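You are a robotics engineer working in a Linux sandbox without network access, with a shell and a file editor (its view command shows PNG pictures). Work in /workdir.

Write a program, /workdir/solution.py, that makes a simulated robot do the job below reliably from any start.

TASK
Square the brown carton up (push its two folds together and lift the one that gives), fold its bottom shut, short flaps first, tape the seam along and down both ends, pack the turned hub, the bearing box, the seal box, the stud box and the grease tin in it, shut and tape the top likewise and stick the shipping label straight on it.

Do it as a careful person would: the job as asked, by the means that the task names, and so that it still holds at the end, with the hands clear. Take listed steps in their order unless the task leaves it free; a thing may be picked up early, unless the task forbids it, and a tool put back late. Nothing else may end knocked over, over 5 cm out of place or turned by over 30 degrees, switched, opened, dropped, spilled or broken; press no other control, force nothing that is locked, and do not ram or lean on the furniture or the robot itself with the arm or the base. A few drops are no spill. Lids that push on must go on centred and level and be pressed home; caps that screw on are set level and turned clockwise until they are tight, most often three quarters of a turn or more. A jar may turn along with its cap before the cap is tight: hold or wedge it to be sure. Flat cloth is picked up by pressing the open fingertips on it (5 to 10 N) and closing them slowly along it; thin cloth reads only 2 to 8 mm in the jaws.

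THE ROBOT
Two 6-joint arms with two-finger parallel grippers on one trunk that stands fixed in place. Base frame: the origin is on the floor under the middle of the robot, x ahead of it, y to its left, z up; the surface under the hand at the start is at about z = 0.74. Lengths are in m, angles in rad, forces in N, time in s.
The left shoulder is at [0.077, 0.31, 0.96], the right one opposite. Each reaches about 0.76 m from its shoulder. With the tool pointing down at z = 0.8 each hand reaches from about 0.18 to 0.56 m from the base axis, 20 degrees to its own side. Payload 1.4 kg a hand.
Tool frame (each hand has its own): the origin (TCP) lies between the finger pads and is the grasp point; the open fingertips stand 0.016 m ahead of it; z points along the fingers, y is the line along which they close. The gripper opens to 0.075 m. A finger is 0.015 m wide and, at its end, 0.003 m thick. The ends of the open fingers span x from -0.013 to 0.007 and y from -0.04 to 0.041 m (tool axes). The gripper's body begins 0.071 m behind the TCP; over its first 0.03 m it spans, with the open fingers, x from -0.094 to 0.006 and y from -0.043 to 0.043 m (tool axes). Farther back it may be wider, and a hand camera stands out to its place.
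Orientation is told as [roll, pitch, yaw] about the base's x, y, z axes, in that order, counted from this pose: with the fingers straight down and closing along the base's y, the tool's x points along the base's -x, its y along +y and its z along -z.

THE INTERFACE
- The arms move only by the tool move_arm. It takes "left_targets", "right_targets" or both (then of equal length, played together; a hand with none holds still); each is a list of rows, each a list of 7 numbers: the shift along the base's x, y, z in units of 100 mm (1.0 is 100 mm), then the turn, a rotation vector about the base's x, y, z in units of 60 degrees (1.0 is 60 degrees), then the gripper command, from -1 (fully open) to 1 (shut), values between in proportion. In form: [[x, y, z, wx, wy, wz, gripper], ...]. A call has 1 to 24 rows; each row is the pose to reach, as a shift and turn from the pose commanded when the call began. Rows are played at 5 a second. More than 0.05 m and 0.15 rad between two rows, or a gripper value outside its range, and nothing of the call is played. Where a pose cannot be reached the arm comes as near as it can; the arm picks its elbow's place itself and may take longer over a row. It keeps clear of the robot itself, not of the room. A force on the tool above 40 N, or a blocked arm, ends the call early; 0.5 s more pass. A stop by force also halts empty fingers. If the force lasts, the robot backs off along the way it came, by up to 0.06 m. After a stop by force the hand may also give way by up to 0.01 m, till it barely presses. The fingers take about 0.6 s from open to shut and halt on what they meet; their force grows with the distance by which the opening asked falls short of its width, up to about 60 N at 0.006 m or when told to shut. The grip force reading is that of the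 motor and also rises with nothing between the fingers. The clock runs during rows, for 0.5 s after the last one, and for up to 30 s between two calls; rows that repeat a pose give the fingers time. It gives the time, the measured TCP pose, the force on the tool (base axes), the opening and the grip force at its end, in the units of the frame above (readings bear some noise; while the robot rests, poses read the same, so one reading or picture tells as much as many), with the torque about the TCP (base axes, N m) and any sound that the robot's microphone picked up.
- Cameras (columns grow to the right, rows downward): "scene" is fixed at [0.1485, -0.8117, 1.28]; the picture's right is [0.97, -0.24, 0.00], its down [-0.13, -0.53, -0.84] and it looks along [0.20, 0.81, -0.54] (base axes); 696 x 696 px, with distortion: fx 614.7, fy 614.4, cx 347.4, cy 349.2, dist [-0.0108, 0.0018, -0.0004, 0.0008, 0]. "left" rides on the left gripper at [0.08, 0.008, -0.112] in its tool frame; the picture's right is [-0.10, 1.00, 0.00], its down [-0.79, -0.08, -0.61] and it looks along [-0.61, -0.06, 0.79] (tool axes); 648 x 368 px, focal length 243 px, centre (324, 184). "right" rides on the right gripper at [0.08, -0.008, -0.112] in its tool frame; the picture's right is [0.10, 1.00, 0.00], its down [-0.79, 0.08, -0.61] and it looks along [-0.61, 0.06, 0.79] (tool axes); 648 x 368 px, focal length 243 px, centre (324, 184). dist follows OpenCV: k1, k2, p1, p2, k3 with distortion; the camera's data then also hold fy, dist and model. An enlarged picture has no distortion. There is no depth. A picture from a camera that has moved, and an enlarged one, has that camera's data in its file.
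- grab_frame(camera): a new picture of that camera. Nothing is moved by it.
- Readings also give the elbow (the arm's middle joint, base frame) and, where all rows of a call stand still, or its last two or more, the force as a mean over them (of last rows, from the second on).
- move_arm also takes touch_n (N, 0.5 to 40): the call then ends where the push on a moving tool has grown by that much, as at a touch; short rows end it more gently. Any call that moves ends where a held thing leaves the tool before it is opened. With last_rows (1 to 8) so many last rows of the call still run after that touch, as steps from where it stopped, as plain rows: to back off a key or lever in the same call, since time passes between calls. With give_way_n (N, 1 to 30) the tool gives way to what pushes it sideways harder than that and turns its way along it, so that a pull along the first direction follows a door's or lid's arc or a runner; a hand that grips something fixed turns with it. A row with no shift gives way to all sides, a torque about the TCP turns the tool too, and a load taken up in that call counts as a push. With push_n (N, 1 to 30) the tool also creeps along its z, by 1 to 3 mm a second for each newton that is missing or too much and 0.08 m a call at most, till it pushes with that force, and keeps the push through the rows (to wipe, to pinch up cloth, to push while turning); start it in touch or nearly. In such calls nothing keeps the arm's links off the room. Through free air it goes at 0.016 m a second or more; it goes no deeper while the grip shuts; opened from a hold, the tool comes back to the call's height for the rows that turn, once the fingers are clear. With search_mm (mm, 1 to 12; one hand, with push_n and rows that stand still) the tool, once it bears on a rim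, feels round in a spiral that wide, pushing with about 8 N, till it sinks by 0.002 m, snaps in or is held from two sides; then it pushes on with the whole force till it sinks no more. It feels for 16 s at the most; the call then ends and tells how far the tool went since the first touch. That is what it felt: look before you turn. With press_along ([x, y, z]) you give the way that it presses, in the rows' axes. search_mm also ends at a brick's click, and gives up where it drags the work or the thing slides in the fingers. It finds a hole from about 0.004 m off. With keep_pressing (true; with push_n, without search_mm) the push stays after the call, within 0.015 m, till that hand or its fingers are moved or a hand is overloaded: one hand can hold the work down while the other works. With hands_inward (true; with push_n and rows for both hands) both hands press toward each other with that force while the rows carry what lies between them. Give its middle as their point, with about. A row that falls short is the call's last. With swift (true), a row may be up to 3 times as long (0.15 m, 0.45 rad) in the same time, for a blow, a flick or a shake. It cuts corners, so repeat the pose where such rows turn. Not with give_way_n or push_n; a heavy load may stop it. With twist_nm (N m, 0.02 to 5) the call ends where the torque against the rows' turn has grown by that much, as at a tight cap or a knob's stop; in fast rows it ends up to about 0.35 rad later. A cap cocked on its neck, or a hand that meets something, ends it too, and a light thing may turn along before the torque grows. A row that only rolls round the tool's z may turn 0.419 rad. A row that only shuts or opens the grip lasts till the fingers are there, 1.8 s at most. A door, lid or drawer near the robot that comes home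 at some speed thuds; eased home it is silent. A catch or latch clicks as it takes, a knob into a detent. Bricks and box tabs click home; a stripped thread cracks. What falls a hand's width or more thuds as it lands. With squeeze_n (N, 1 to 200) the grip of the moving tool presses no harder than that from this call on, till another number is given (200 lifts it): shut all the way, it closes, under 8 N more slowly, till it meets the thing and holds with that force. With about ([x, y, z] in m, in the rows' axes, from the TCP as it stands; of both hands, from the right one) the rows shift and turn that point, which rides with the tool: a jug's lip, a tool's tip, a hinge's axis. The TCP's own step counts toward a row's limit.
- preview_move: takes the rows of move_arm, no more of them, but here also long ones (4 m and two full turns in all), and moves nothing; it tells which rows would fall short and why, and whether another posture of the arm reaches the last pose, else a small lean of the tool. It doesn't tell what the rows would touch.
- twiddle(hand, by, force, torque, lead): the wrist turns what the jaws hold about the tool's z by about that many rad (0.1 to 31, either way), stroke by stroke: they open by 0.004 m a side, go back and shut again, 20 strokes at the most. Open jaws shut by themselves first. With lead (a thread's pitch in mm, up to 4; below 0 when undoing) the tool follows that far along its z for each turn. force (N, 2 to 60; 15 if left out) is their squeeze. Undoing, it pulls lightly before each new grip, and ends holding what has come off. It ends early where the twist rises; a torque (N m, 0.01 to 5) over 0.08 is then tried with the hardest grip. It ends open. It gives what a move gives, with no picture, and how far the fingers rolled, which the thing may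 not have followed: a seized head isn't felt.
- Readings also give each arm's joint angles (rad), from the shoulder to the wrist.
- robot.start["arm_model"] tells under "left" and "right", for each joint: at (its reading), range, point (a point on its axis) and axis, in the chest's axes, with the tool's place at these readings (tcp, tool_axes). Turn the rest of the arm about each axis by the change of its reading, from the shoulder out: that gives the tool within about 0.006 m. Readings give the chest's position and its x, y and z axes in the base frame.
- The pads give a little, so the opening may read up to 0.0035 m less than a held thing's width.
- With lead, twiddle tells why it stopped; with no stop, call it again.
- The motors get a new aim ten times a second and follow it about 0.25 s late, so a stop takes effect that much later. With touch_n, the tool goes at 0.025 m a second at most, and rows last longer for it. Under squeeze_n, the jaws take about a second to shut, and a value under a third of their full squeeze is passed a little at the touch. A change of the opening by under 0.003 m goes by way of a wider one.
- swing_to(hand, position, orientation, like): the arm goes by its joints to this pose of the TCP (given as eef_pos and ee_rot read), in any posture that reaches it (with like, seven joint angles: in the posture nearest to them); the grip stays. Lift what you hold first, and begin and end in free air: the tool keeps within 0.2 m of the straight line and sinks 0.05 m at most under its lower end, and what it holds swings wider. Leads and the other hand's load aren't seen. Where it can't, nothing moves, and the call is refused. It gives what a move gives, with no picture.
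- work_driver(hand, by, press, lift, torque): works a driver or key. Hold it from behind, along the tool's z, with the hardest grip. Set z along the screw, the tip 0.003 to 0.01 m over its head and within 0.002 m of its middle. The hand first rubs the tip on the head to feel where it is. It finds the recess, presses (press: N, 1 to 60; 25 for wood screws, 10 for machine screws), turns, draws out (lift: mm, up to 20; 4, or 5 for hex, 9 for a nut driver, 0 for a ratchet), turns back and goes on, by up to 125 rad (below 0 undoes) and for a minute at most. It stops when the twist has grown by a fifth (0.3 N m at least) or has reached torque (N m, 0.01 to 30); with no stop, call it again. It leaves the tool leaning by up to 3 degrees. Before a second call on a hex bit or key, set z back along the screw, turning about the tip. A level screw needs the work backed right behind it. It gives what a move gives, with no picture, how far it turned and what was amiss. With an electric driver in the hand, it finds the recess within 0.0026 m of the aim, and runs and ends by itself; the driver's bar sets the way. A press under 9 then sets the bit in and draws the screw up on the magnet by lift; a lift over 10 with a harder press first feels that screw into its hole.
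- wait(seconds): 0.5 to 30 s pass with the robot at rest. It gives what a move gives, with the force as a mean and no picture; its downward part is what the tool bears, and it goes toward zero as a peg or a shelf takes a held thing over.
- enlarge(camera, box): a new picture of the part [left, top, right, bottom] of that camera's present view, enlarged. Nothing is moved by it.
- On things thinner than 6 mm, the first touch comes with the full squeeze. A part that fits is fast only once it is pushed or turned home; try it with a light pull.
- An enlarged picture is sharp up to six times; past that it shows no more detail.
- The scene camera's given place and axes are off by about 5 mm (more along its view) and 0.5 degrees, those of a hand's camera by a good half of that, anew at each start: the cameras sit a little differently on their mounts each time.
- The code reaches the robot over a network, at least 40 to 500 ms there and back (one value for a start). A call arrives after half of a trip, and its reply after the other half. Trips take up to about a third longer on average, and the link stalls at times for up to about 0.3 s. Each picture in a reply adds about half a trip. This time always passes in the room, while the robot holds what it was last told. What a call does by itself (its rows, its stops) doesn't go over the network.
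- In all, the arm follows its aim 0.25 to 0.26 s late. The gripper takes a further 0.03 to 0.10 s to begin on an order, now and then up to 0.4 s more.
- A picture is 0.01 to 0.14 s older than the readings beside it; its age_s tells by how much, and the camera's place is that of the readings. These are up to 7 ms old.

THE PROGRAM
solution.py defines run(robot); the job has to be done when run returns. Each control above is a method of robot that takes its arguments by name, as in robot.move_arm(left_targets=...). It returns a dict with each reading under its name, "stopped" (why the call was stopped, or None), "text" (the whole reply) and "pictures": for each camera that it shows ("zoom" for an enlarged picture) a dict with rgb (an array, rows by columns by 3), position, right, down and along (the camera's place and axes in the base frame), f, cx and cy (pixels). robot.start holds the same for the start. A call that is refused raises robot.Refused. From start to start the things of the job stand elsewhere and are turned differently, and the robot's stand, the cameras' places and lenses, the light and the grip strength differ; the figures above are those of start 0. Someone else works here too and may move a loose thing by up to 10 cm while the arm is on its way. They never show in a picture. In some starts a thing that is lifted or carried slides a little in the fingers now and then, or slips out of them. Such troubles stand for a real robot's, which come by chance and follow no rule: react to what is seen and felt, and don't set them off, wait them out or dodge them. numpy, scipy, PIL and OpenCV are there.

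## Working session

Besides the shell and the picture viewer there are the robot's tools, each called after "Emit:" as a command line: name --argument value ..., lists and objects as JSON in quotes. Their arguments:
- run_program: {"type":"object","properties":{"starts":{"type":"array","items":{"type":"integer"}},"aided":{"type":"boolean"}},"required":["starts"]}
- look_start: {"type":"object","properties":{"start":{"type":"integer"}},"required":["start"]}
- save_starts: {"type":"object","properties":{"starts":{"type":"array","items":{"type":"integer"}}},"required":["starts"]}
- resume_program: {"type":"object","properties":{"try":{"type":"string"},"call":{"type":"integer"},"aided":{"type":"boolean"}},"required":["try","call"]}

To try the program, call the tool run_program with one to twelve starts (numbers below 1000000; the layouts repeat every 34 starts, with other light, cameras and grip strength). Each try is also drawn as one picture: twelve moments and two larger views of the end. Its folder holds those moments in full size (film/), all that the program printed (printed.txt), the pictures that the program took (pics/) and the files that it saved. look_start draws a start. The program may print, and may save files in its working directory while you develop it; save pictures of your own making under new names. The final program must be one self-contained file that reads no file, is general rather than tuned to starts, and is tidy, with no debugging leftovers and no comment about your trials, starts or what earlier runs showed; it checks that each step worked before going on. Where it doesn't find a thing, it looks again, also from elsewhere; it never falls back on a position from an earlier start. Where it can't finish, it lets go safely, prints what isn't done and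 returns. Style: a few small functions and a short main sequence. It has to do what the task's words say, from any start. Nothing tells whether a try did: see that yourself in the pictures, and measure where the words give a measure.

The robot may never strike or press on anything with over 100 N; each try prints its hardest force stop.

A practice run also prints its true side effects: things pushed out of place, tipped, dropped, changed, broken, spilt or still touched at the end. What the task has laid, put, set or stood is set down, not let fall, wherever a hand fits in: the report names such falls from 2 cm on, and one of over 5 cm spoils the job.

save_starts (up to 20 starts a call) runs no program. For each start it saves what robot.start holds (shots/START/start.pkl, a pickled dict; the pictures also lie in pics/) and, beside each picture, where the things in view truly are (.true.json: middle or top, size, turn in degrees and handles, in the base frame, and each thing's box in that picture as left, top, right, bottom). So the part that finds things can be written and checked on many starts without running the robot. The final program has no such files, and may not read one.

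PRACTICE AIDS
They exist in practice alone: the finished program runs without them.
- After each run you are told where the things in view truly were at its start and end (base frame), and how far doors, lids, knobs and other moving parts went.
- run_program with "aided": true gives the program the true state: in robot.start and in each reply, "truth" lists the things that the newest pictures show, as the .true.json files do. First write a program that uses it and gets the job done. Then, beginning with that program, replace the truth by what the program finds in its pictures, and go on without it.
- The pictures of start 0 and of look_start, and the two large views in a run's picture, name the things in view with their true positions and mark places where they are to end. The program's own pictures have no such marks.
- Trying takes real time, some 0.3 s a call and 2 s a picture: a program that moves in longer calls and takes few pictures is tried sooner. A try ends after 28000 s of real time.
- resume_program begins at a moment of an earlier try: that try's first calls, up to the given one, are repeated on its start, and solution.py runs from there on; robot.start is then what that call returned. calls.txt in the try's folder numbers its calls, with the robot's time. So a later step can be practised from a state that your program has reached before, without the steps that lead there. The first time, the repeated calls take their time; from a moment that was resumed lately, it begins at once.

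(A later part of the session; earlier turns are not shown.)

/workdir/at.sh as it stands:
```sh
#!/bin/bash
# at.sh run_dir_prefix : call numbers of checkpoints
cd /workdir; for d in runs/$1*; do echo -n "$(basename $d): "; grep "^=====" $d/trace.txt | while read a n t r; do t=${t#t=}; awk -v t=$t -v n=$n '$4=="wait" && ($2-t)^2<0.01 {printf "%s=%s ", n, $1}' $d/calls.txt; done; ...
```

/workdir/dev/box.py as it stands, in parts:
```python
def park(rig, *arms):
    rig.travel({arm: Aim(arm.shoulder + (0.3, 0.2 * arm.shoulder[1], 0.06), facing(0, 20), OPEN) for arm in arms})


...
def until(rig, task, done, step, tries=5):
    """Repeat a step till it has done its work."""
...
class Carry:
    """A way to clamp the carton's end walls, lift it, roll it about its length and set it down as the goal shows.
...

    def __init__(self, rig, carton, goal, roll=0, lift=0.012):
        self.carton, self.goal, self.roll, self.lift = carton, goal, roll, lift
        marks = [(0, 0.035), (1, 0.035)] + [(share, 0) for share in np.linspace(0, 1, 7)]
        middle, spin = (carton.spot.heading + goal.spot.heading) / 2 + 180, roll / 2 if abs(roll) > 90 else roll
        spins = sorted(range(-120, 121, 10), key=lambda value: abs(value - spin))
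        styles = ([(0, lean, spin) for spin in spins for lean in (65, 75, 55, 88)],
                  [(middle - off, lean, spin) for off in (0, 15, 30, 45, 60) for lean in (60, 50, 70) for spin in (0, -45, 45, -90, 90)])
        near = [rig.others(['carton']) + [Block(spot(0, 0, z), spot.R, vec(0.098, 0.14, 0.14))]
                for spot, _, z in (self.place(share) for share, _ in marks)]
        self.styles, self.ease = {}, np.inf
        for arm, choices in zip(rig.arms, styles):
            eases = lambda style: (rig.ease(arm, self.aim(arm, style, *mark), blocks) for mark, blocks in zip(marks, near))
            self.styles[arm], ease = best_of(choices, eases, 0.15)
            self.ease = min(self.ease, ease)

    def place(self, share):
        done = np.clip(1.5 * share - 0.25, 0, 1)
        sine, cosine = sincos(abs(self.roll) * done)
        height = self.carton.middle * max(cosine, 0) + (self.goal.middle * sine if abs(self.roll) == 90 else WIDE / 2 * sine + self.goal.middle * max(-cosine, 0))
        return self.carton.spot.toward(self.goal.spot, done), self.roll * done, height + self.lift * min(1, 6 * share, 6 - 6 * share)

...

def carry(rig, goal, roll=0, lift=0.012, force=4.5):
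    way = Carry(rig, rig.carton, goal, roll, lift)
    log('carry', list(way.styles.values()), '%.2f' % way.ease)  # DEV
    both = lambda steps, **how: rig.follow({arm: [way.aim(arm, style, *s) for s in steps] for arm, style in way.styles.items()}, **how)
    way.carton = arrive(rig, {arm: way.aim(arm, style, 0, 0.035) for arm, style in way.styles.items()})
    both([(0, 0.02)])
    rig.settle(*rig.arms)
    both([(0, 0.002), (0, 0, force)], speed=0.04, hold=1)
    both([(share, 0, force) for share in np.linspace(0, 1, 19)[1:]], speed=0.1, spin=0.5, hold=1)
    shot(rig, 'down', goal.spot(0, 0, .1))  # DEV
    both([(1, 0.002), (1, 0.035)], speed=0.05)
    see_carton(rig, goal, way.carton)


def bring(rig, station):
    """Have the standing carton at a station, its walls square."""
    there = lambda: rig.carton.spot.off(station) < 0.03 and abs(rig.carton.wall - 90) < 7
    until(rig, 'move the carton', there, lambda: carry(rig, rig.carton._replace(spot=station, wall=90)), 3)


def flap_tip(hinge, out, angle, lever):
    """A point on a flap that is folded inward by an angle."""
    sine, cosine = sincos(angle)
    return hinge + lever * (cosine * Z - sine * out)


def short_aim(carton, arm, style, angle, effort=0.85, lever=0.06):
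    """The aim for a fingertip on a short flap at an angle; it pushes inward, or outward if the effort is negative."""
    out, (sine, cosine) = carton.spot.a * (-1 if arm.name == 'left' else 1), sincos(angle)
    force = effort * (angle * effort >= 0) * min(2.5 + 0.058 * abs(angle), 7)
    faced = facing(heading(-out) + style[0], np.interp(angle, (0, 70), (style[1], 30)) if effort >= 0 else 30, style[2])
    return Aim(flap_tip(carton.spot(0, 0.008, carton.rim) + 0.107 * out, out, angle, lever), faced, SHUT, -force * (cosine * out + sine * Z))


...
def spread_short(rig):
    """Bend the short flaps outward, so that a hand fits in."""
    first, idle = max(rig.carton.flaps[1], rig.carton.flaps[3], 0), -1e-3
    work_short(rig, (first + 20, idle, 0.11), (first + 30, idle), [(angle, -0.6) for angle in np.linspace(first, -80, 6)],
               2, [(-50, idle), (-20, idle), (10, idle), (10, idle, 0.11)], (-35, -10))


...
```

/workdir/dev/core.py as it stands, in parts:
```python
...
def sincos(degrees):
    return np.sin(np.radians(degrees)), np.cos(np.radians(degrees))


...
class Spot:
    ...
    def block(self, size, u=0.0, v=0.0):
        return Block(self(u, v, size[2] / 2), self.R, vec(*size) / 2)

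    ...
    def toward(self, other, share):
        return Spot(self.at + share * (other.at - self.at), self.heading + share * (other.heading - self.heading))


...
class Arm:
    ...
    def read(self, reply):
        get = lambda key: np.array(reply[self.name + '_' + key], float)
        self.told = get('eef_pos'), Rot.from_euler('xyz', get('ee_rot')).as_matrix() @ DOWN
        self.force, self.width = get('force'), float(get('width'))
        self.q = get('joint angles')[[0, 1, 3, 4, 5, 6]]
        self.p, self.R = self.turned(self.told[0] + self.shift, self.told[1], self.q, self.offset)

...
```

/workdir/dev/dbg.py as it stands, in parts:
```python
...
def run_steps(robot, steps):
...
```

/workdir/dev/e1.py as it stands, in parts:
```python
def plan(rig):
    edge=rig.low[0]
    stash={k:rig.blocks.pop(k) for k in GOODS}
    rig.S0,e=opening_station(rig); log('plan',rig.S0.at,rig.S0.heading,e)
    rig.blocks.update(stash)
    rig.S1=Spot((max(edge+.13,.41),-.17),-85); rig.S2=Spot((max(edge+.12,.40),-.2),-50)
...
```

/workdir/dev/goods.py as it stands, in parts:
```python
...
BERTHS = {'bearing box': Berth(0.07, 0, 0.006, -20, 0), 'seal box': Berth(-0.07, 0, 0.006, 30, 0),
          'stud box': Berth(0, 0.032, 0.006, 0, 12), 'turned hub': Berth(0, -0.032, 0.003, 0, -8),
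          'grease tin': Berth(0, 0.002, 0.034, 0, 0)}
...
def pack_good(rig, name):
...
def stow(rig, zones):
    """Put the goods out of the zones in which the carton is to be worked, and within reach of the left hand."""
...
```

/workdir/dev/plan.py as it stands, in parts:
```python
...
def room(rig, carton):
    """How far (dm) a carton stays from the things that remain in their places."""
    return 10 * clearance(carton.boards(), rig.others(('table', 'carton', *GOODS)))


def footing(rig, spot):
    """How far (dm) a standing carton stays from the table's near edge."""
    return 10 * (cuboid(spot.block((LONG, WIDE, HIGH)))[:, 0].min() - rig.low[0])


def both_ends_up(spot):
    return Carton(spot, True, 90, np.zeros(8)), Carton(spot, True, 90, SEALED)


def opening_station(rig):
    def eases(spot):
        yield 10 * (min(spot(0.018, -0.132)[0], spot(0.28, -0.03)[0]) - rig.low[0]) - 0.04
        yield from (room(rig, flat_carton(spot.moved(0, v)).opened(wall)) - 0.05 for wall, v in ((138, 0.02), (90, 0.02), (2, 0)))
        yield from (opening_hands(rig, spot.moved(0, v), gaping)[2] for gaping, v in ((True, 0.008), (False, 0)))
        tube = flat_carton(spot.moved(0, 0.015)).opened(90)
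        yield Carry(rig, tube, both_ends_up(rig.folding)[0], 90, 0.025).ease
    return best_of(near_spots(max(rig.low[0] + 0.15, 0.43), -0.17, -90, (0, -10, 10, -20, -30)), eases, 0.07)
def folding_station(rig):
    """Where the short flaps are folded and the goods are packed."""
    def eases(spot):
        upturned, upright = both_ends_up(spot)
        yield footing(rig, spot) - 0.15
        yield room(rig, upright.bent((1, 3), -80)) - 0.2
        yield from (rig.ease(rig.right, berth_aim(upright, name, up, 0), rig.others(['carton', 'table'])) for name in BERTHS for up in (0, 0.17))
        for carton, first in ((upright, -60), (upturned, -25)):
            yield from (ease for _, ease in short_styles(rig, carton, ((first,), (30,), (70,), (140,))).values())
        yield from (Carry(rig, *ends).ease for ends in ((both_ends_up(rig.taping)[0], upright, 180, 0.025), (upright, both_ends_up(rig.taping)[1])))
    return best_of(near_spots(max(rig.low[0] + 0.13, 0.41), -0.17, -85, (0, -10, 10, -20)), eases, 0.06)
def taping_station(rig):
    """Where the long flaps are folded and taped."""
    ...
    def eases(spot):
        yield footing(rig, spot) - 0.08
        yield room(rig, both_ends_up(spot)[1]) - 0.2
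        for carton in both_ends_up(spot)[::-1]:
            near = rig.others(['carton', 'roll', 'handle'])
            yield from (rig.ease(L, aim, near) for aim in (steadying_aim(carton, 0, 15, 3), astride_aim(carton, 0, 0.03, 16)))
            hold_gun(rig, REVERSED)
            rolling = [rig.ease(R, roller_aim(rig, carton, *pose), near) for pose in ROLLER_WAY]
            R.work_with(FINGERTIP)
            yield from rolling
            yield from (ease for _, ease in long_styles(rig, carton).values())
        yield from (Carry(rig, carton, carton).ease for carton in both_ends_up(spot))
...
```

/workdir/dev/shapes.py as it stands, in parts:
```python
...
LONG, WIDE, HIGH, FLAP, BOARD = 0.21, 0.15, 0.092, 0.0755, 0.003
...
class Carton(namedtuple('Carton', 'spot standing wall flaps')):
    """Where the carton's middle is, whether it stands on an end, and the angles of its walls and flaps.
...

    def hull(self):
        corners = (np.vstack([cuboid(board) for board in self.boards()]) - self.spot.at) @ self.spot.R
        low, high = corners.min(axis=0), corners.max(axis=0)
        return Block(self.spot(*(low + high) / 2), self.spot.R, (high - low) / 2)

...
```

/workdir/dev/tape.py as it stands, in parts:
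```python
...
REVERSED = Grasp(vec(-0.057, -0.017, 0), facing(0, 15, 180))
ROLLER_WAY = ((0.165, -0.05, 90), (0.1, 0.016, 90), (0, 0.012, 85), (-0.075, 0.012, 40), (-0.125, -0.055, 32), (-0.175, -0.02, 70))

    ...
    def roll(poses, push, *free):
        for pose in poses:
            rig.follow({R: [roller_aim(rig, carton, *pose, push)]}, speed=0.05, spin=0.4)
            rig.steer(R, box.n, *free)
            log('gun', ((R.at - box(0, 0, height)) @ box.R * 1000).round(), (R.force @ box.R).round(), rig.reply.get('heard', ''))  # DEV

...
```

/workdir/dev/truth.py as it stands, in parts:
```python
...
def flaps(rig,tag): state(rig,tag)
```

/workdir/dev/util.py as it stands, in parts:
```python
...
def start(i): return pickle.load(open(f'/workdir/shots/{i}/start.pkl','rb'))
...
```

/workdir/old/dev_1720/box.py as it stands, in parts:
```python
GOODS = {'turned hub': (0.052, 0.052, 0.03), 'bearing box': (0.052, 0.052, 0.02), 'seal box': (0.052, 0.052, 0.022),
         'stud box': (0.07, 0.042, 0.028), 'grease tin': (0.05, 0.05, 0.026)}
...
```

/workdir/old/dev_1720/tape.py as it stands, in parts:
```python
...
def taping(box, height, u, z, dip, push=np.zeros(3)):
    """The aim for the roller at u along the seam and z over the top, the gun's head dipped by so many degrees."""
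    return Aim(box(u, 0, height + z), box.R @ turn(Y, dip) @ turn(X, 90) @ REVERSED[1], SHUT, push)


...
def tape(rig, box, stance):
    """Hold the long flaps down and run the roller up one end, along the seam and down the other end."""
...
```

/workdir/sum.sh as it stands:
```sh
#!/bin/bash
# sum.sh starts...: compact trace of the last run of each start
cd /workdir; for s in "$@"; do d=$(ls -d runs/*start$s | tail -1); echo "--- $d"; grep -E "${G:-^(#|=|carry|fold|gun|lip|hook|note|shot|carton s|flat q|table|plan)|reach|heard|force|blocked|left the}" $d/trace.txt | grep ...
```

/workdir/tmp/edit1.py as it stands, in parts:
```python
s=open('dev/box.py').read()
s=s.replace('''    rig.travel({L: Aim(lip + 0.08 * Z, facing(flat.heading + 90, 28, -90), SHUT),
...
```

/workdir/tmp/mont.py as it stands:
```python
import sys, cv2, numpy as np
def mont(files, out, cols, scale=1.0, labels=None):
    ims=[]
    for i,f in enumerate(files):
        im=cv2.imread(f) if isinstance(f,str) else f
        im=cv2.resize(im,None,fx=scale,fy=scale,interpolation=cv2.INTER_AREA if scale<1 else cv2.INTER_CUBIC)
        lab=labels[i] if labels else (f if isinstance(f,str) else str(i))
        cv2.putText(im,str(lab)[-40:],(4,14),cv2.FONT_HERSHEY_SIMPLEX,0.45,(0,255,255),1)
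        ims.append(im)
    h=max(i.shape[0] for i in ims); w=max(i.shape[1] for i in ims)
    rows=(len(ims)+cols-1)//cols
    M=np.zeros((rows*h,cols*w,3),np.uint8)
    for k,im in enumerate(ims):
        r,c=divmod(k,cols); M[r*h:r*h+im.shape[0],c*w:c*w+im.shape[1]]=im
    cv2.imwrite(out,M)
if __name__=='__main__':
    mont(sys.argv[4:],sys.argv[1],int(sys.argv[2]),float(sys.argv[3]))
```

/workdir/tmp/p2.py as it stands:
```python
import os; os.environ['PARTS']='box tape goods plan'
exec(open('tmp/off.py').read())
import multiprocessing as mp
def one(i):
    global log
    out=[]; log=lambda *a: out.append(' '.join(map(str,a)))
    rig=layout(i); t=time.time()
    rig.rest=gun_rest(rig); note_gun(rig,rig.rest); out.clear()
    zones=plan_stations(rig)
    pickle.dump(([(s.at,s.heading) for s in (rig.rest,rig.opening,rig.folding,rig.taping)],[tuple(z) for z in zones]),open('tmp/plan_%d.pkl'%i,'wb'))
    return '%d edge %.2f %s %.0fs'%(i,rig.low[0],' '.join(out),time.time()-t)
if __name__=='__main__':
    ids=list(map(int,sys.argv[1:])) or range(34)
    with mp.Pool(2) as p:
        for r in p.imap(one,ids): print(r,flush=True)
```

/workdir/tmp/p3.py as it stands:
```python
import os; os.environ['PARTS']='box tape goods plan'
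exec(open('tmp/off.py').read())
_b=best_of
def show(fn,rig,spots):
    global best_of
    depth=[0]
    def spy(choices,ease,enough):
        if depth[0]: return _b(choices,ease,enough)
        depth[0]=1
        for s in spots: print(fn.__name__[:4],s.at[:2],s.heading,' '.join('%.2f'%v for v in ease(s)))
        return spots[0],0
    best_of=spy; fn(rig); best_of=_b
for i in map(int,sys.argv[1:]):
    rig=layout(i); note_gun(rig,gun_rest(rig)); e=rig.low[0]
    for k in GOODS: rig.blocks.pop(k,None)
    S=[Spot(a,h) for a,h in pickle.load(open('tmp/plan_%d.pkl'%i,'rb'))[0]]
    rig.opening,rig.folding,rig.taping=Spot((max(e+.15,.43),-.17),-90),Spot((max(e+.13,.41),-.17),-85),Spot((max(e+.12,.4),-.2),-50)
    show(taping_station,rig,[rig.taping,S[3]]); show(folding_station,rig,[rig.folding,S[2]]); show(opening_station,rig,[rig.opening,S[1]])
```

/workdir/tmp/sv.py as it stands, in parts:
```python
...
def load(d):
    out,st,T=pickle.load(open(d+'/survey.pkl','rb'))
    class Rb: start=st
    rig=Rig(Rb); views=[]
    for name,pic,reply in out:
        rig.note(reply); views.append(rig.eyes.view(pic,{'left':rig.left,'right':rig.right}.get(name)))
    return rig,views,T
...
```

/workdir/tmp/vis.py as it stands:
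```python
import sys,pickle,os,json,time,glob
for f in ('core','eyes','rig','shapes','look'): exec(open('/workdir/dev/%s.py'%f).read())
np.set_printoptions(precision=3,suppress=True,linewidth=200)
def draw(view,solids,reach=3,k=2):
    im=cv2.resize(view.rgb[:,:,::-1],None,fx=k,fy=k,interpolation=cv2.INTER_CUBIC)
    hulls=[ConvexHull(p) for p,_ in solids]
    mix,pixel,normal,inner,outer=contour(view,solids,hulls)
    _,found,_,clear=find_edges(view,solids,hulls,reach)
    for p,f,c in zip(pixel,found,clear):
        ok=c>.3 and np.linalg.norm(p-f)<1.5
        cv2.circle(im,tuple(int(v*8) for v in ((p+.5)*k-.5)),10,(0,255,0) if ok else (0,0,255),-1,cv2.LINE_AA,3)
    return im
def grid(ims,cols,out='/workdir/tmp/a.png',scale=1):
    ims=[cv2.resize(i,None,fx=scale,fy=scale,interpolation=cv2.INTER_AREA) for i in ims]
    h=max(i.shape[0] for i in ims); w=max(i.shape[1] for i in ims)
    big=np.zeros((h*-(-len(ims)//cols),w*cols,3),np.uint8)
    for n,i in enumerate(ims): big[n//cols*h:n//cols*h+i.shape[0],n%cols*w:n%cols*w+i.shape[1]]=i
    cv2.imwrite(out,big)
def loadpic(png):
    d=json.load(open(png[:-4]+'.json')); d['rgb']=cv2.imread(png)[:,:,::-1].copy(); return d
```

```bash
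cd /workdir; python3 - <<'E'
s=open('dev/box.py').read()
s=s.replace("np.interp(angle, (0, 70), (style[1], 30)) if effort >= 0 else 30, style[2])","np.interp(angle, (0, 135), (style[1], 30)) if effort >= 0 else style[1] - 18, style[2])")
s=s.replace('''    def __init__(self, rig, carton, goal, roll=0, lift=0.012):
        self.carton, self.goal, self.roll, self.lift = carton, goal, roll, lift''','''    def __init__(self, rig, carton, goal):
        self.carton, self.goal, self.roll = carton, goal, 90 * (carton.standing != goal.standing)''')
s=s.replace('''        middle, spin = (carton.spot.heading + goal.spot.heading) / 2 + 180, roll / 2 if abs(roll) > 90 else roll
        spins = sorted(range(-120, 121, 10), key=lambda value: abs(value - spin))''','''        middle = (carton.spot.heading + goal.spot.heading) / 2 + 180
        spins = sorted(range(-105, 121, 15), key=lambda spin: abs(spin - self.roll))''')
s=s.replace('''        sine, cosine = sincos(abs(self.roll) * done)
        height = self.carton.middle * max(cosine, 0) + (self.goal.middle * sine if abs(self.roll) == 90 else WIDE / 2 * sine + self.goal.middle * max(-cosine, 0))
        return self.carton.spot.toward(self.goal.spot, done), self.roll * done, height + self.lift * min(1, 6 * share, 6 - 6 * share)''','''        sine, cosine = sincos(self.roll * done)
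        height = self.carton.middle * cosine + self.goal.middle * sine + (0.025 if self.roll else 0.012) * min(1, 6 * share, 6 - 6 * share)
        return self.carton.spot.toward(self.goal.spot, done), self.roll * done, height''')
s=s.replace('''def carry(rig, goal, roll=0, lift=0.012, force=4.5):
    way = Carry(rig, rig.carton, goal, roll, lift)''','''def carry(rig, goal):
    way, force = Carry(rig, rig.carton, goal), 4.5 if rig.goods else 7''')
s=s.replace('''def flap_tip(''','''def roll_over(rig, station):
    """Give the carton a quarter turn about its length, so that the side toward the robot comes up."""
    was = rig.carton.standing
    until(rig, 'turn the carton over', lambda: rig.carton.standing != was, lambda: carry(rig, rig.carton.rolled(station)), 3)


def flap_tip(''')
open('dev/box.py','w').write(s)
s=open('dev/shapes.py').read()
s=s.replace('''    def hull(self):''','''    def rolled(self, spot):
        return Carton(spot, not self.standing, 90, np.roll(self.flaps, 4 * self.standing))

    def hull(self):''')
open('dev/shapes.py','w').write(s)
s=open('dev/plan.py').read()
s=s.replace("Carry(rig, tube, both_ends_up(rig.folding)[0], 90, 0.025).ease","Carry(rig, tube, tube.rolled(rig.folding)).ease")
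s=s.replace("footing(rig, spot) - 0.15","footing(rig, spot) - 0.08").replace("-80)) - 0.2","-80)) - 0.1").replace("footing(rig, spot) - 0.08\n        yield room(rig, both_ends_up(spot)[1]) - 0.2","footing(rig, spot) + 0.12\n        yield room(rig, both_ends_up(spot)[1]) - 0.1")
s=s.replace("for name in BERTHS for up in (0, 0.17))","for name in BERTHS for up in (0, 0.09))")
s=s.replace("""        yield from (Carry(rig, *ends).ease for ends in ((both_ends_up(rig.taping)[0], upright, 180, 0.025), (upright, both_ends_up(rig.taping)[1])))""","""        taped, lying = both_ends_up(rig.taping), upright._replace(standing=False)
        yield from (Carry(rig, *ends).ease for ends in ((taped[0], lying), (lying, upright), (upright, taped[1]), (upturned, taped[0])))""")
open('dev/plan.py','w').write(s)
s=open('dev/tape.py').read()
s=s.replace("(-0.125, -0.055, 32), (-0.175","(-0.12, -0.05, 32), (-0.175")
open('dev/tape.py','w').write(s)
E
OMP_NUM_THREADS=1 timeout 570 python3 tmp/p2.py
```

```text
0 edge 0.22 plan 0.41,-0.17,-90 e0.05 | 0.41,-0.17,-85 e0.06 | 0.40,-0.16,-58 e0.05 | 3s
1 edge 0.22 plan 0.45,-0.23,-90 e0.07 | 0.41,-0.17,-85 e0.06 | 0.44,-0.16,-50 e0.06 | 2s
2 edge 0.37 plan 0.52,-0.17,-100 e-0.05 | 0.50,-0.17,-75 e0.06 | 0.49,-0.12,-42 e0.04 | 4s
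3 edge 0.27 plan 0.43,-0.17,-90 e0.07 | 0.41,-0.17,-75 e0.06 | 0.44,-0.20,-42 e0.06 | 1s
4 edge 0.27 plan 0.43,-0.17,-90 e-0.05 | 0.41,-0.17,-75 e0.06 | 0.44,-0.20,-42 e0.06 | 3s
5 edge 0.32 plan 0.51,-0.25,-120 e0.05 | 0.45,-0.17,-85 e0.06 | 0.44,-0.16,-50 e0.06 | 4s
6 edge 0.32 plan 0.49,-0.29,-120 e-0.02 | 0.45,-0.17,-85 e0.06 | 0.44,-0.16,-50 e0.06 | 2s
7 edge 0.27 plan 0.43,-0.17,-90 e0.07 | 0.41,-0.17,-75 e0.06 | 0.44,-0.20,-42 e0.06 | 1s
8 edge 0.32 plan 0.49,-0.29,-120 e0.00 | 0.45,-0.17,-85 e0.06 | 0.44,-0.16,-50 e0.06 | 3s
9 edge 0.22 plan 0.41,-0.29,-120 e0.05 | 0.41,-0.17,-85 e0.06 | 0.44,-0.16,-50 e0.06 | 4s
10 edge 0.27 plan 0.43,-0.17,-90 e0.07 | 0.41,-0.17,-85 e0.06 | 0.44,-0.16,-50 e0.06 | 1s
11 edge 0.27 plan 0.43,-0.17,-90 e0.07 | 0.41,-0.17,-75 e0.06 | 0.44,-0.20,-42 e0.06 | 1s
12 edge 0.27 plan 0.41,-0.17,-80 e0.07 | 0.41,-0.17,-75 e0.06 | 0.44,-0.20,-42 e0.06 | 2s
13 edge 0.22 plan 0.43,-0.17,-90 e0.07 | 0.41,-0.17,-85 e0.06 | 0.44,-0.16,-50 e0.06 | 1s
14 edge 0.22 plan 0.43,-0.17,-90 e0.07 | 0.41,-0.17,-85 e0.06 | 0.44,-0.16,-50 e0.06 | 1s
15 edge 0.32 plan 0.47,-0.19,-90 e0.07 | 0.45,-0.17,-85 e0.06 | 0.44,-0.16,-50 e0.06 | 1s
16 edge 0.22 plan 0.43,-0.17,-90 e0.07 | 0.41,-0.17,-85 e0.06 | 0.44,-0.16,-50 e0.06 | 1s
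17 edge 0.32 plan 0.47,-0.19,-90 e0.07 | 0.45,-0.17,-85 e0.06 | 0.44,-0.16,-50 e0.06 | 1s
18 edge 0.27 plan 0.43,-0.17,-80 e0.07 | 0.41,-0.17,-75 e0.06 | 0.44,-0.20,-42 e0.06 | 2s
19 edge 0.22 plan 0.43,-0.21,-90 e0.07 | 0.39,-0.17,-85 e0.06 | 0.44,-0.16,-50 e0.06 | 2s
20 edge 0.32 plan 0.49,-0.29,-120 e-0.03 | 0.45,-0.17,-85 e0.06 | 0.44,-0.16,-50 e0.06 | 3s
21 edge 0.22 plan 0.41,-0.31,-120 e0.05 | 0.37,-0.25,-75 e0.06 | 0.42,-0.18,-50 e0.06 | 24s
22 edge 0.32 plan 0.45,-0.31,-110 e-0.04 | 0.45,-0.17,-85 e0.06 | 0.44,-0.16,-50 e0.06 | 2s
23 edge 0.27 plan 0.41,-0.17,-80 e0.07 | 0.41,-0.17,-75 e0.06 | 0.44,-0.20,-42 e0.06 | 2s
24 edge 0.32 plan 0.47,-0.17,-90 e-0.05 | 0.45,-0.17,-85 e0.06 | 0.44,-0.16,-50 e0.06 | 2s
25 edge 0.32 plan 0.47,-0.17,-90 e0.07 | 0.45,-0.17,-85 e0.06 | 0.44,-0.16,-50 e0.06 | 1s
26 edge 0.27 plan 0.43,-0.17,-90 e0.07 | 0.41,-0.17,-75 e0.06 | 0.44,-0.20,-42 e0.06 | 2s
27 edge 0.27 plan 0.43,-0.17,-80 e0.07 | 0.41,-0.17,-75 e0.06 | 0.44,-0.20,-42 e0.06 | 2s
28 edge 0.32 plan 0.47,-0.19,-100 e0.07 | 0.45,-0.17,-85 e0.06 | 0.44,-0.16,-50 e0.06 | 1s
29 edge 0.32 plan 0.47,-0.17,-90 e0.07 | 0.45,-0.17,-85 e0.06 | 0.44,-0.16,-50 e0.06 | 1s
30 edge 0.32 plan 0.47,-0.17,-90 e0.07 | 0.45,-0.17,-85 e0.06 | 0.44,-0.16,-50 e0.06 | 1s
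31 edge 0.27 plan 0.43,-0.17,-90 e0.07 | 0.41,-0.17,-75 e0.06 | 0.44,-0.20,-42 e0.06 | 2s
32 edge 0.27 plan 0.45,-0.31,-120 e0.07 | 0.41,-0.17,-75 e0.06 | 0.44,-0.20,-42 e0.06 | 4s
33 edge 0.27 plan 0.43,-0.17,-90 e0.07 | 0.41,-0.17,-75 e0.06 | 0.44,-0.20,-42 e0.06 | 2s
```

```bash
cd /workdir; cat > dev/e2.py <<'E'


def late(r):
    things=r.blocks; r.blocks={k:v for k,v in things.items() if k not in GOODS}
    r.taping=taping_station(r)[0]; r.folding=folding_station(r)[0]; r.blocks=things
    park(r,r.right)
    stow(r,[r.folding.block((0.4, 0.24, 0.1)), r.taping.block((0.36, 0.22, 0.1))])
def spread(r):
    bring(r,r.folding); until(r,'spread',lambda:max(r.carton.flaps[[1,3]])<-22,lambda:spread_short(r),3)
def packer(name): return lambda rig: until(rig, f'pack the {name}', lambda: name not in rig.goods, lambda: pack_good(rig, name), 4)
def run(robot):
    run_steps(robot,[('end',late),('flip1',lambda r:roll_over(r,r.folding)),('flip2',lambda r:roll_over(r,r.folding)),('spread',spread),
      *[(n.split()[0],packer(n)) for n in BERTHS],('short2',fold_short)])
E
./mk.sh box.py tape.py goods.py plan.py e2.py; ./at.sh 055
```

```text
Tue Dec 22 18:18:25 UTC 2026
055_start41: lay=292 end=306 
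```

Emit:
resume_program --try "055_start41" --call 306 --aided true

```text
start 41: the program ran to its end; ended at 876 s after 207 calls; force stops 0; side effects: kit bearing is still touched; kit carton front top is still touched; picture: runs/056_start41/film.png
truly, at the start (base frame, m): brown carton middle [0.45, -0.125, 0.742], turned -90.0 degrees; turned hub middle [0.49, 0.199, 0.755], turned 74.0 degrees; brown carton inside top [0.41, -0.125, 0.818], turned -90.0 degrees; bearing box middle [0.346, 0.024, 0.75], turned 169.0 degrees; seal box middle [0.321, 0.172, 0.751], turned 34.0 degrees; stud box middle [0.478, 0.04, 0.754], turned -144.0 degrees; grease tin middle [0.338, 0.253, 0.753], turned -25.0 degrees; shipping label middle [0.568, 0.11, 0.815], turned -90.0 degrees; brown carton left bottom flap middle [0.37, -0.095, 0.748], turned to 0.0 degrees (shut 90.0, open 0.0); brown carton front bottom flap middle [0.366, -0.125, 0.742], turned to 0.0 degrees (shut 90.0, open 0.0); brown carton back bottom flap middle [0.366, -0.275, 0.751], turned to 0.0 degrees (shut 90.0, open 0.0); brown carton left wall middle [0.45, -0.095, 0.748], turned to 2.0 degrees (shut 90.0, open 0.0); brown carton right bottom flap middle [0.37, -0.305, 0.744], turned to -0.0 degrees (shut 90.0, open 0.0); brown carton back wall middle [0.45, -0.275, 0.751], turned to 178.0 degrees (shut 90.0, open 0.0); brown carton right wall middle [0.45, -0.305, 0.744], turned to 2.0 degrees (shut 90.0, open 0.0); brown carton left top flap middle [0.53, -0.095, 0.748], turned to 0.0 degrees (shut 90.0, open 0.0)
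truly, at the end (base frame, m): brown carton middle [0.493, -0.14, 0.787], turned -75.0 degrees; brown carton inside top [0.419, -0.16, 0.748], turned -75.0 degrees; bearing box middle [0.458, -0.217, 0.78], turned 106.0 degrees; seal box middle [0.321, 0.172, 0.751], turned 34.0 degrees; stud box middle [0.431, 0.3, 0.754], turned 1.0 degrees; grease tin middle [0.338, 0.253, 0.753], turned -25.0 degrees; shipping label middle [0.568, 0.11, 0.815], turned -90.0 degrees; brown carton right wall middle [0.447, -0.265, 0.787], turned to 88.3 degrees (shut 90.0, open 0.0); brown carton right bottom flap middle [0.436, -0.229, 0.745], turned to 89.8 degrees (shut 90.0, open 0.0); brown carton front bottom flap middle [0.456, -0.15, 0.742], turned to 90.1 degrees (shut 90.0, open 0.0); brown carton right top flap middle [0.455, -0.291, 0.856], turned to -44.9 degrees (shut 90.0, open 0.0); brown carton back bottom flap middle [0.383, -0.174, 0.742], turned to 90.0 degrees (shut 90.0, open 0.0); brown carton back wall middle [0.346, -0.184, 0.787], turned to 91.7 degrees (shut 90.0, open 0.0); brown carton front top flap middle [0.493, -0.14, 0.871], turned to -0.2 degrees (shut 90.0, open 0.0); brown carton left bottom flap middle [0.402, -0.096, 0.745], turned to 89.8 degrees (shut 90.0, open 0.0); brown carton back top flap middle [0.346, -0.184, 0.871], turned to 0.2 degrees (shut 90.0, open 0.0)
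truly, parts that move: brown carton left bottom flap turns from 90 (shut) to 0 (open) degrees: 0 at the start, 0 to 90 on the way, 89.8 at the end; brown carton front bottom flap turns from 90 (shut) to 0 (open) degrees: 0 at the start, 0 to 90.3 on the way, 90.1 at the end; brown carton back bottom flap turns from 90 (shut) to 0 (open) degrees: 0 at the start, 0 to 90.3 on the way, 90 at the end; brown carton left wall turns from 90 (shut) to 0 (open) degrees: 2 at the start, 2 to 88.3 on the way, 88.3 at the end; brown carton right bottom flap turns from 90 (shut) to 0 (open) degrees: -0 at the start, -0 to 90 on the way, 89.8 at the end; brown carton back wall turns from 90 (shut) to 0 (open) degrees: 178 at the start, 91.7 to 178 on the way, 91.7 at the end; brown carton right wall turns from 90 (shut) to 0 (open) degrees: 2 at the start, 2 to 88.3 on the way, 88.3 at the end; brown carton left top flap turns from 90 (shut) to 0 (open) degrees: 0 at the start, -81.9 to 4 on the way, -45.5 at the end
FAIL bearing Stuck('could not pack the bearing box')
```

```bash
cd /workdir; G='^(#|=|carry|fold|note|shot|carton s|move|grip|down)|reach|heard|force|blocked|left the' ./sum.sh 41; ./at.sh 056
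```

```text
--- runs/056_start41
move left bearing box 0 0.1
# bearing  0.348,0.023,-11 err 2,-1,-0
grip bearing box 0.0516
down [1.372 0.104 2.821]
# bearing  0.424,0.126,1 err 0,0,-0
move left stud box 0 0.1
# stud box 0.484,0.036,33 err 6,-4,-3
grip stud box 0.0415
down [ 0.353 -0.381 -2.368]
# stud box 0.432,0.301,0 err 1,1,-1
===== flip1 t=632.70 cpu 5 18:22:14
carry [(0, 65, 45), (73.45272147589284, 70, -45)] 0.14
## 426 0.397,-0.205,-49 w88 [87 87 88 89] err 0,2,-1 bbf=90 fbf=90 lbf=90 lw=88 rbf=90
shot 434 down bbf=90 fbf=90 lbf=90 lw=88 rbf=90
## 439 0.412,-0.173,-74 w91 [ 1 -1 -1  0] err 8,-1,-0 bbf=90 fbf=90 lbf=90 lw=88 rbf=90
===== flip2 t=664.00 cpu 6 18:22:40
carry [(0, 55, 45), (90.28575241675787, 50, -45)] 0.15
carton sought q 0.60
## 445 0.411,-0.172,-74 w91 [ 1 -1 -2  2] err 7,-1,0 bbf=90 fbf=90 lbf=90 lw=88 rbf=90
shot 453 down bbf=90 fbf=90 lbf=90 ltf=3 lw=88 rbf=90
## 457 0.414,-0.171,-75 w91 [ 0 -7 -2 -4] err 5,-4,-1 bbf=90 fbf=90 lbf=90 lw=88 rbf=90
===== spread t=694.90 cpu 9 18:23:05
fold [((0, 55, 0), 0.06), ((0, 45, -20), 0.06)]
## 464 0.415,-0.173,-75 w92 [-2 -5 -1 -3] err 7,-4,-1 bbf=90 fbf=90 lbf=90 lw=88 rbf=90
shot 471 max bbf=90 fbf=90 lbf=90 ltf=-82 lw=88 rbf=90 rtf=-81
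## 475 0.413,-0.169,-75 w91 [ -2 -47  -1 -46] err 6,-5,-0 bbf=90 fbf=90 lbf=90 ltf=-46 lw=88 rbf=90 rtf=-45
===== bearing t=721.50 cpu 10 18:23:26
R t724 at 488,-136,886 e 59,-261,71 d 17,22,-47 F -4,-3,-1 w74.8 c286/55  right row 5 (row 5: the arm would meet the other arm; short by 0.008 m and 0
R t724 at 488,-136,886 e 0,0,0 d 0,0,0 F -4,-3,-1 w74.8 c5/1  right row 5 (row 5: the arm would meet the other arm; short by 0.008 m and 0.035 rad)
R t725 at 489,-136,886 e 59,-261,71 d 18,22,-47 F -1,-2,-1 w74.8 c286/55  right row 1 (row 1: the arm would meet the other arm; short by 0.037 m and 0
R t725 at 489,-136,886 e 0,0,0 d 0,0,0 F -1,-2,-1 w74.8 c5/1  right row 1 (row 1: the arm would meet the other arm; short by 0.037 m and 0.14 rad)
R t727 at 489,-136,886 e 59,-260,71 d 18,22,-47 F -1,-3,-1 w74.8 c286/55  right row 1 (row 1: the arm would meet the other arm; short by 0.038 m and 0
R t727 at 489,-136,886 e 0,0,0 d 0,0,0 F -1,-3,-1 w74.8 c5/1  right row 1 (row 1: the arm would meet the other arm; short by 0.038 m and 0.14 rad)
note pack the bearing box right hand out of reach, approached as far as the arm can
## 487 0.414,-0.167,-75 w91 [ -2 -47  -1 -45] err 5,-4,-0 fbf=90 lbf=90 ltf=-46 lw=88 rbf=90 rtf=-45
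R t736 at 494,-115,981 e 64,-239,166 d 26,12,-40 F 0,1,0 w74.8 c306/50  right row 1 (row 1: the arm would meet the other arm; short by 0.013 m and 0.0
R t736 at 494,-115,981 e 0,0,0 d 0,0,0 F 0,1,0 w74.8 c5/1  right row 1 (row 1: the arm would meet the other arm; short by 0.013 m and 0.035 rad)
R t737 at 494,-115,981 e 64,-239,166 d 26,12,-40 F -1,-1,0 w74.8 c306/50  right row 1 (row 1: the arm would meet the other arm; short by 0.041 m and 0
R t737 at 494,-115,981 e 0,0,0 d 0,0,0 F -1,-1,0 w74.8 c5/1  right row 1 (row 1: the arm would meet the other arm; short by 0.041 m and 0.122 rad)
R t739 at 494,-115,982 e 65,-239,167 d 26,12,-40 F -1,-1,0 w74.8 c306/50  right row 1 (row 1: the arm would meet the other arm; short by 0.042 m and 0
R t739 at 494,-115,982 e 0,0,0 d 0,0,0 F -1,-1,0 w74.8 c5/1  right row 1 (row 1: the arm would meet the other arm; short by 0.042 m and 0.122 rad)
note pack the bearing box right hand out of reach, approached as far as the arm can
## 499 0.413,-0.168,-75 w91 [ -2 -47  -1 -45] err 5,-4,-0 fbf=90 ltf=-46 lw=88 rtf=-45
R t760 at 539,-99,944 e 110,-223,129 d 22,-6,-54 F 0,-1,1 w74.8 c284/59  right row 4 (row 4: the arm would meet the other arm; short by 0.009 m and 0.
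R t774 at 542,-93,909 e 112,-217,94 d 20,-4,-54 F -3,-2,-1 w74.8 c267/59  right row 4 (row 4: the arm would meet the other arm; short by 0.004 m and 0
R t776 at 541,-91,909 e 112,-215,94 d 20,-4,-54 F 1,0,-1 w74.8 c265/59  right row 1 (row 1: the arm would meet the other arm; short by 0.023 m and 0.0
note pack the bearing box right hand out of reach, approached as far as the arm can
## 515 0.413,-0.168,-75 w92 [ -3 -47  -1 -45] err 5,-4,-0 fbf=90 lbf=90 ltf=-46 lw=88 rtf=-45
R t785 at 526,-77,1015 e 96,-201,200 d 23,-6,-50 F 3,3,1 w74.8 c303/56  right row 1 (row 1: the arm would meet the other arm; short by 0.01 m and 0.05
R t788 at 526,-77,1013 e 96,-201,198 d 22,-6,-50 F -4,-3,-2 w74.8 c301/56  right row 1 (row 1: the arm would meet the other arm; short by 0.029 m and 
# bearing  0.429,0.123,90 err 5,-3,-1
grip bearing box 0.0514
## 555 0.413,-0.169,-75 w92 [ -3 -47  -1 -45] err 6,-4,-0 bbf=90 fbf=90 ltf=-46 rbf=90 rtf=-45
R t870 at 464,-227,772 e 31,15,9 d 4,-7,0 F 1,0,-1 w51.4 c84/19 stopped in row 1 (right hand): the arm was blocked (forearm on something outside); the
note pack the bearing box stopped in row 1 (right hand): the arm was blocked (forearm on something outside); the commanded pose is now the measured on
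## 566 0.419,-0.165,-75 w92 [ -2 -47  -2 -45] err 5,-4,-0 bbf=90 fbf=90 lbf=90 lw=88 rbf=90 rtf=-45
note FAIL bearing Stuck('could not pack the bearing box') [('until', 1140)]
FAIL bearing Stuck('could not pack the bearing box')
056_start41: flip1=373 flip2=391 spread=409 bearing=426 
```

```bash
cd /workdir; grep -A14 "^## 555" runs/056*/trace.txt | cut -c1-120; ls runs/056_start41/pics | grep png | tail -8 | tr '\n' ' '; P=runs/056_start41/pics; python3 tmp/mont.py tmp/m1.png 2 0.8 $(ls $P/*zoom.png | tail -2) $(ls $P/*right.png | tail -2)
```

```text
## 555 0.413,-0.169,-75 w92 [ -3 -47  -1 -45] err 6,-4,-0 bbf=90 fbf=90 ltf=-46 rbf=90 rtf=-45
R t863 at 432,-241,897 e -1,1,2 d 0,0,0 F 0,0,0 w51.4 c3/1 
R t864 at 432,-242,895 e 0,0,0 d 0,0,0 F 0,1,-1 w51.4 c4/1 
R t866 at 450,-234,775 e 17,8,12 d 2,-4,0 F -2,-1,0 w51.4 c18/4  the right forearm leant on something, up to 5 N:
R t867 at 451,-233,774 e 18,9,11 d 2,-4,0 F 0,-1,2 w51.4 c35/7  the right forearm leant on something, up to 9 N:
R t869 at 455,-231,771 e 22,10,8 d 2,-5,0 F -2,-1,3 w51.4 c55/12  the right forearm leant on something, up to 13 N:
R t870 at 464,-227,772 e 31,15,9 d 4,-7,0 F 1,0,-1 w51.4 c84/19 stopped in row 1 (right hand): the arm was blocked (fore
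R t871 at 463,-227,772 e 0,0,0 d 0,0,0 F -1,0,-2 w51.4 c5/1 
note pack the bearing box stopped in row 1 (right hand): the arm was blocked (forearm on something outside); the command
L t874 at 290,307,1167 e -2,4,-1 d 0,0,0 F 0,0,2 w74.8 c8/3 
carton q 0.81
## 566 0.419,-0.165,-75 w92 [ -2 -47  -2 -45] err 5,-4,-0 bbf=90 fbf=90 lbf=90 lw=88 rbf=90 rtf=-45
note FAIL bearing Stuck('could not pack the bearing box') [('until', 1140)]
542_right.png 543_scene.png 553_zoom.png 554_left.png 555_right.png 564_zoom.png 565_left.png 566_right.png 
```

View /workdir/tmp/m1.png

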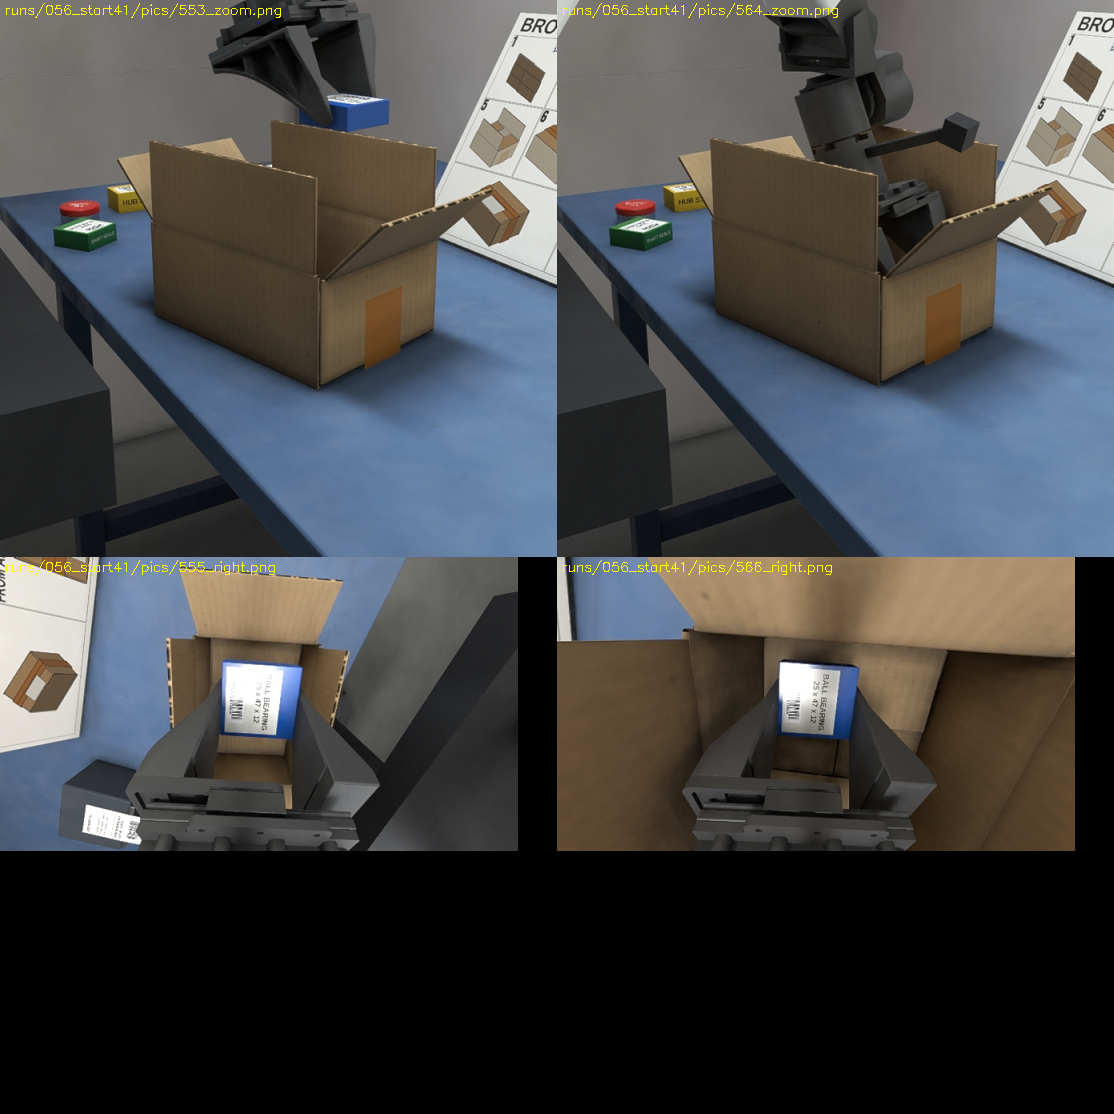

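```bash
cd /workdir; cat tmp/rv.py | head -30; ls runs/056_start41/film; grep -m2 "leant on" runs/056_start41/calls.txt | cut -c1-300; python3 - <<'E'
import pickle,numpy as np
np.set_printoptions(precision=4,suppress=True)
s=pickle.load(open('/workdir/shots/7/start.pkl','rb'))
m=s['arm_model']['right']
for k in m: print(k, np.array(m[k]).tolist() if k!='point' else np.array(m[k]))
E
```

```text
exec(open('/workdir/tmp/vis.py').read())
log=lambda *a:print(*a)
def records(d):
    out=[]; f=open(d+'/views.pkl','rb')
    while True:
        try: out.append(pickle.load(f))
        except EOFError: return out
def rebuild(d,nums):
    class Rb: start=pickle.load(open(d+'/start.pkl','rb'))
    rig=Rig(Rb); views=[]
    for name,pic,holder,reply,errors,held,c,T in records(d):
        if int(name.split('_')[0]) not in nums: continue
        rig.eyes.errors=0*errors; rig.eyes.learn(errors,[]); rig.note(reply)
        for a,h in zip(rig.arms,held): a.held=h
        pic=dict(pic,rgb=cv2.imread('%s/pics/%s.png'%(d,name))[:,:,::-1].copy())
        views.append(rig.eyes.view(pic,{'left':rig.left,'right':rig.right}.get(holder)))
        carton=c and Carton(Spot(c[0],c[1]),*c[2:])
    return rig,views,carton,T
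00_411s.png
01_433s.png
02_485s.png
03_510s.png
04_538s.png
05_595s.png
06_627s.png
07_698s.png
08_736s.png
09_775s.png
10_842s.png
11_876s.png
at [0.5709, 0.32638, 0.0, 1.54095, 1.26816, 1.56434, 0.56985]
range [[-2.58309, 3.01942], [-1.53589, 2.05949], [0.0, 0.0], [0.03491, 3.05433], [-1.53589, 1.53589], [0.03491, 3.10669], [-2.05949, 2.05949]]
point [[ 0.06   -0.3    -0.0409]
 [ 0.0768 -0.2892  0.    ]
 [ 0.0768 -0.2892  0.    ]
 [ 0.148  -0.2434  0.2501]
 [ 0.3599 -0.1074  0.2359]
 [ 0.3936 -0.0858  0.1621]
 [ 0.3604 -0.1068  0.1266]]
axis [[0.0, 0.0, 1.0], [-0.5404, 0.8414, 0.0], [0.0, 0.0, 0.0], [-0.5404, 0.8414, 0.0], [-0.5404, 0.8414, 0.0], [-0.8414, -0.5404, -0.0062], [0.0017, 0.0088, -1.0]]
slides [False, False, False, False, False, False, False]
tcp [0.3166, -0.1057, -0.0045]
tool_axes [[-1.0, -0.0011, -0.0017], [-0.0011, 1.0, 0.0088], [0.0017, 0.0088, -1.0]]
```

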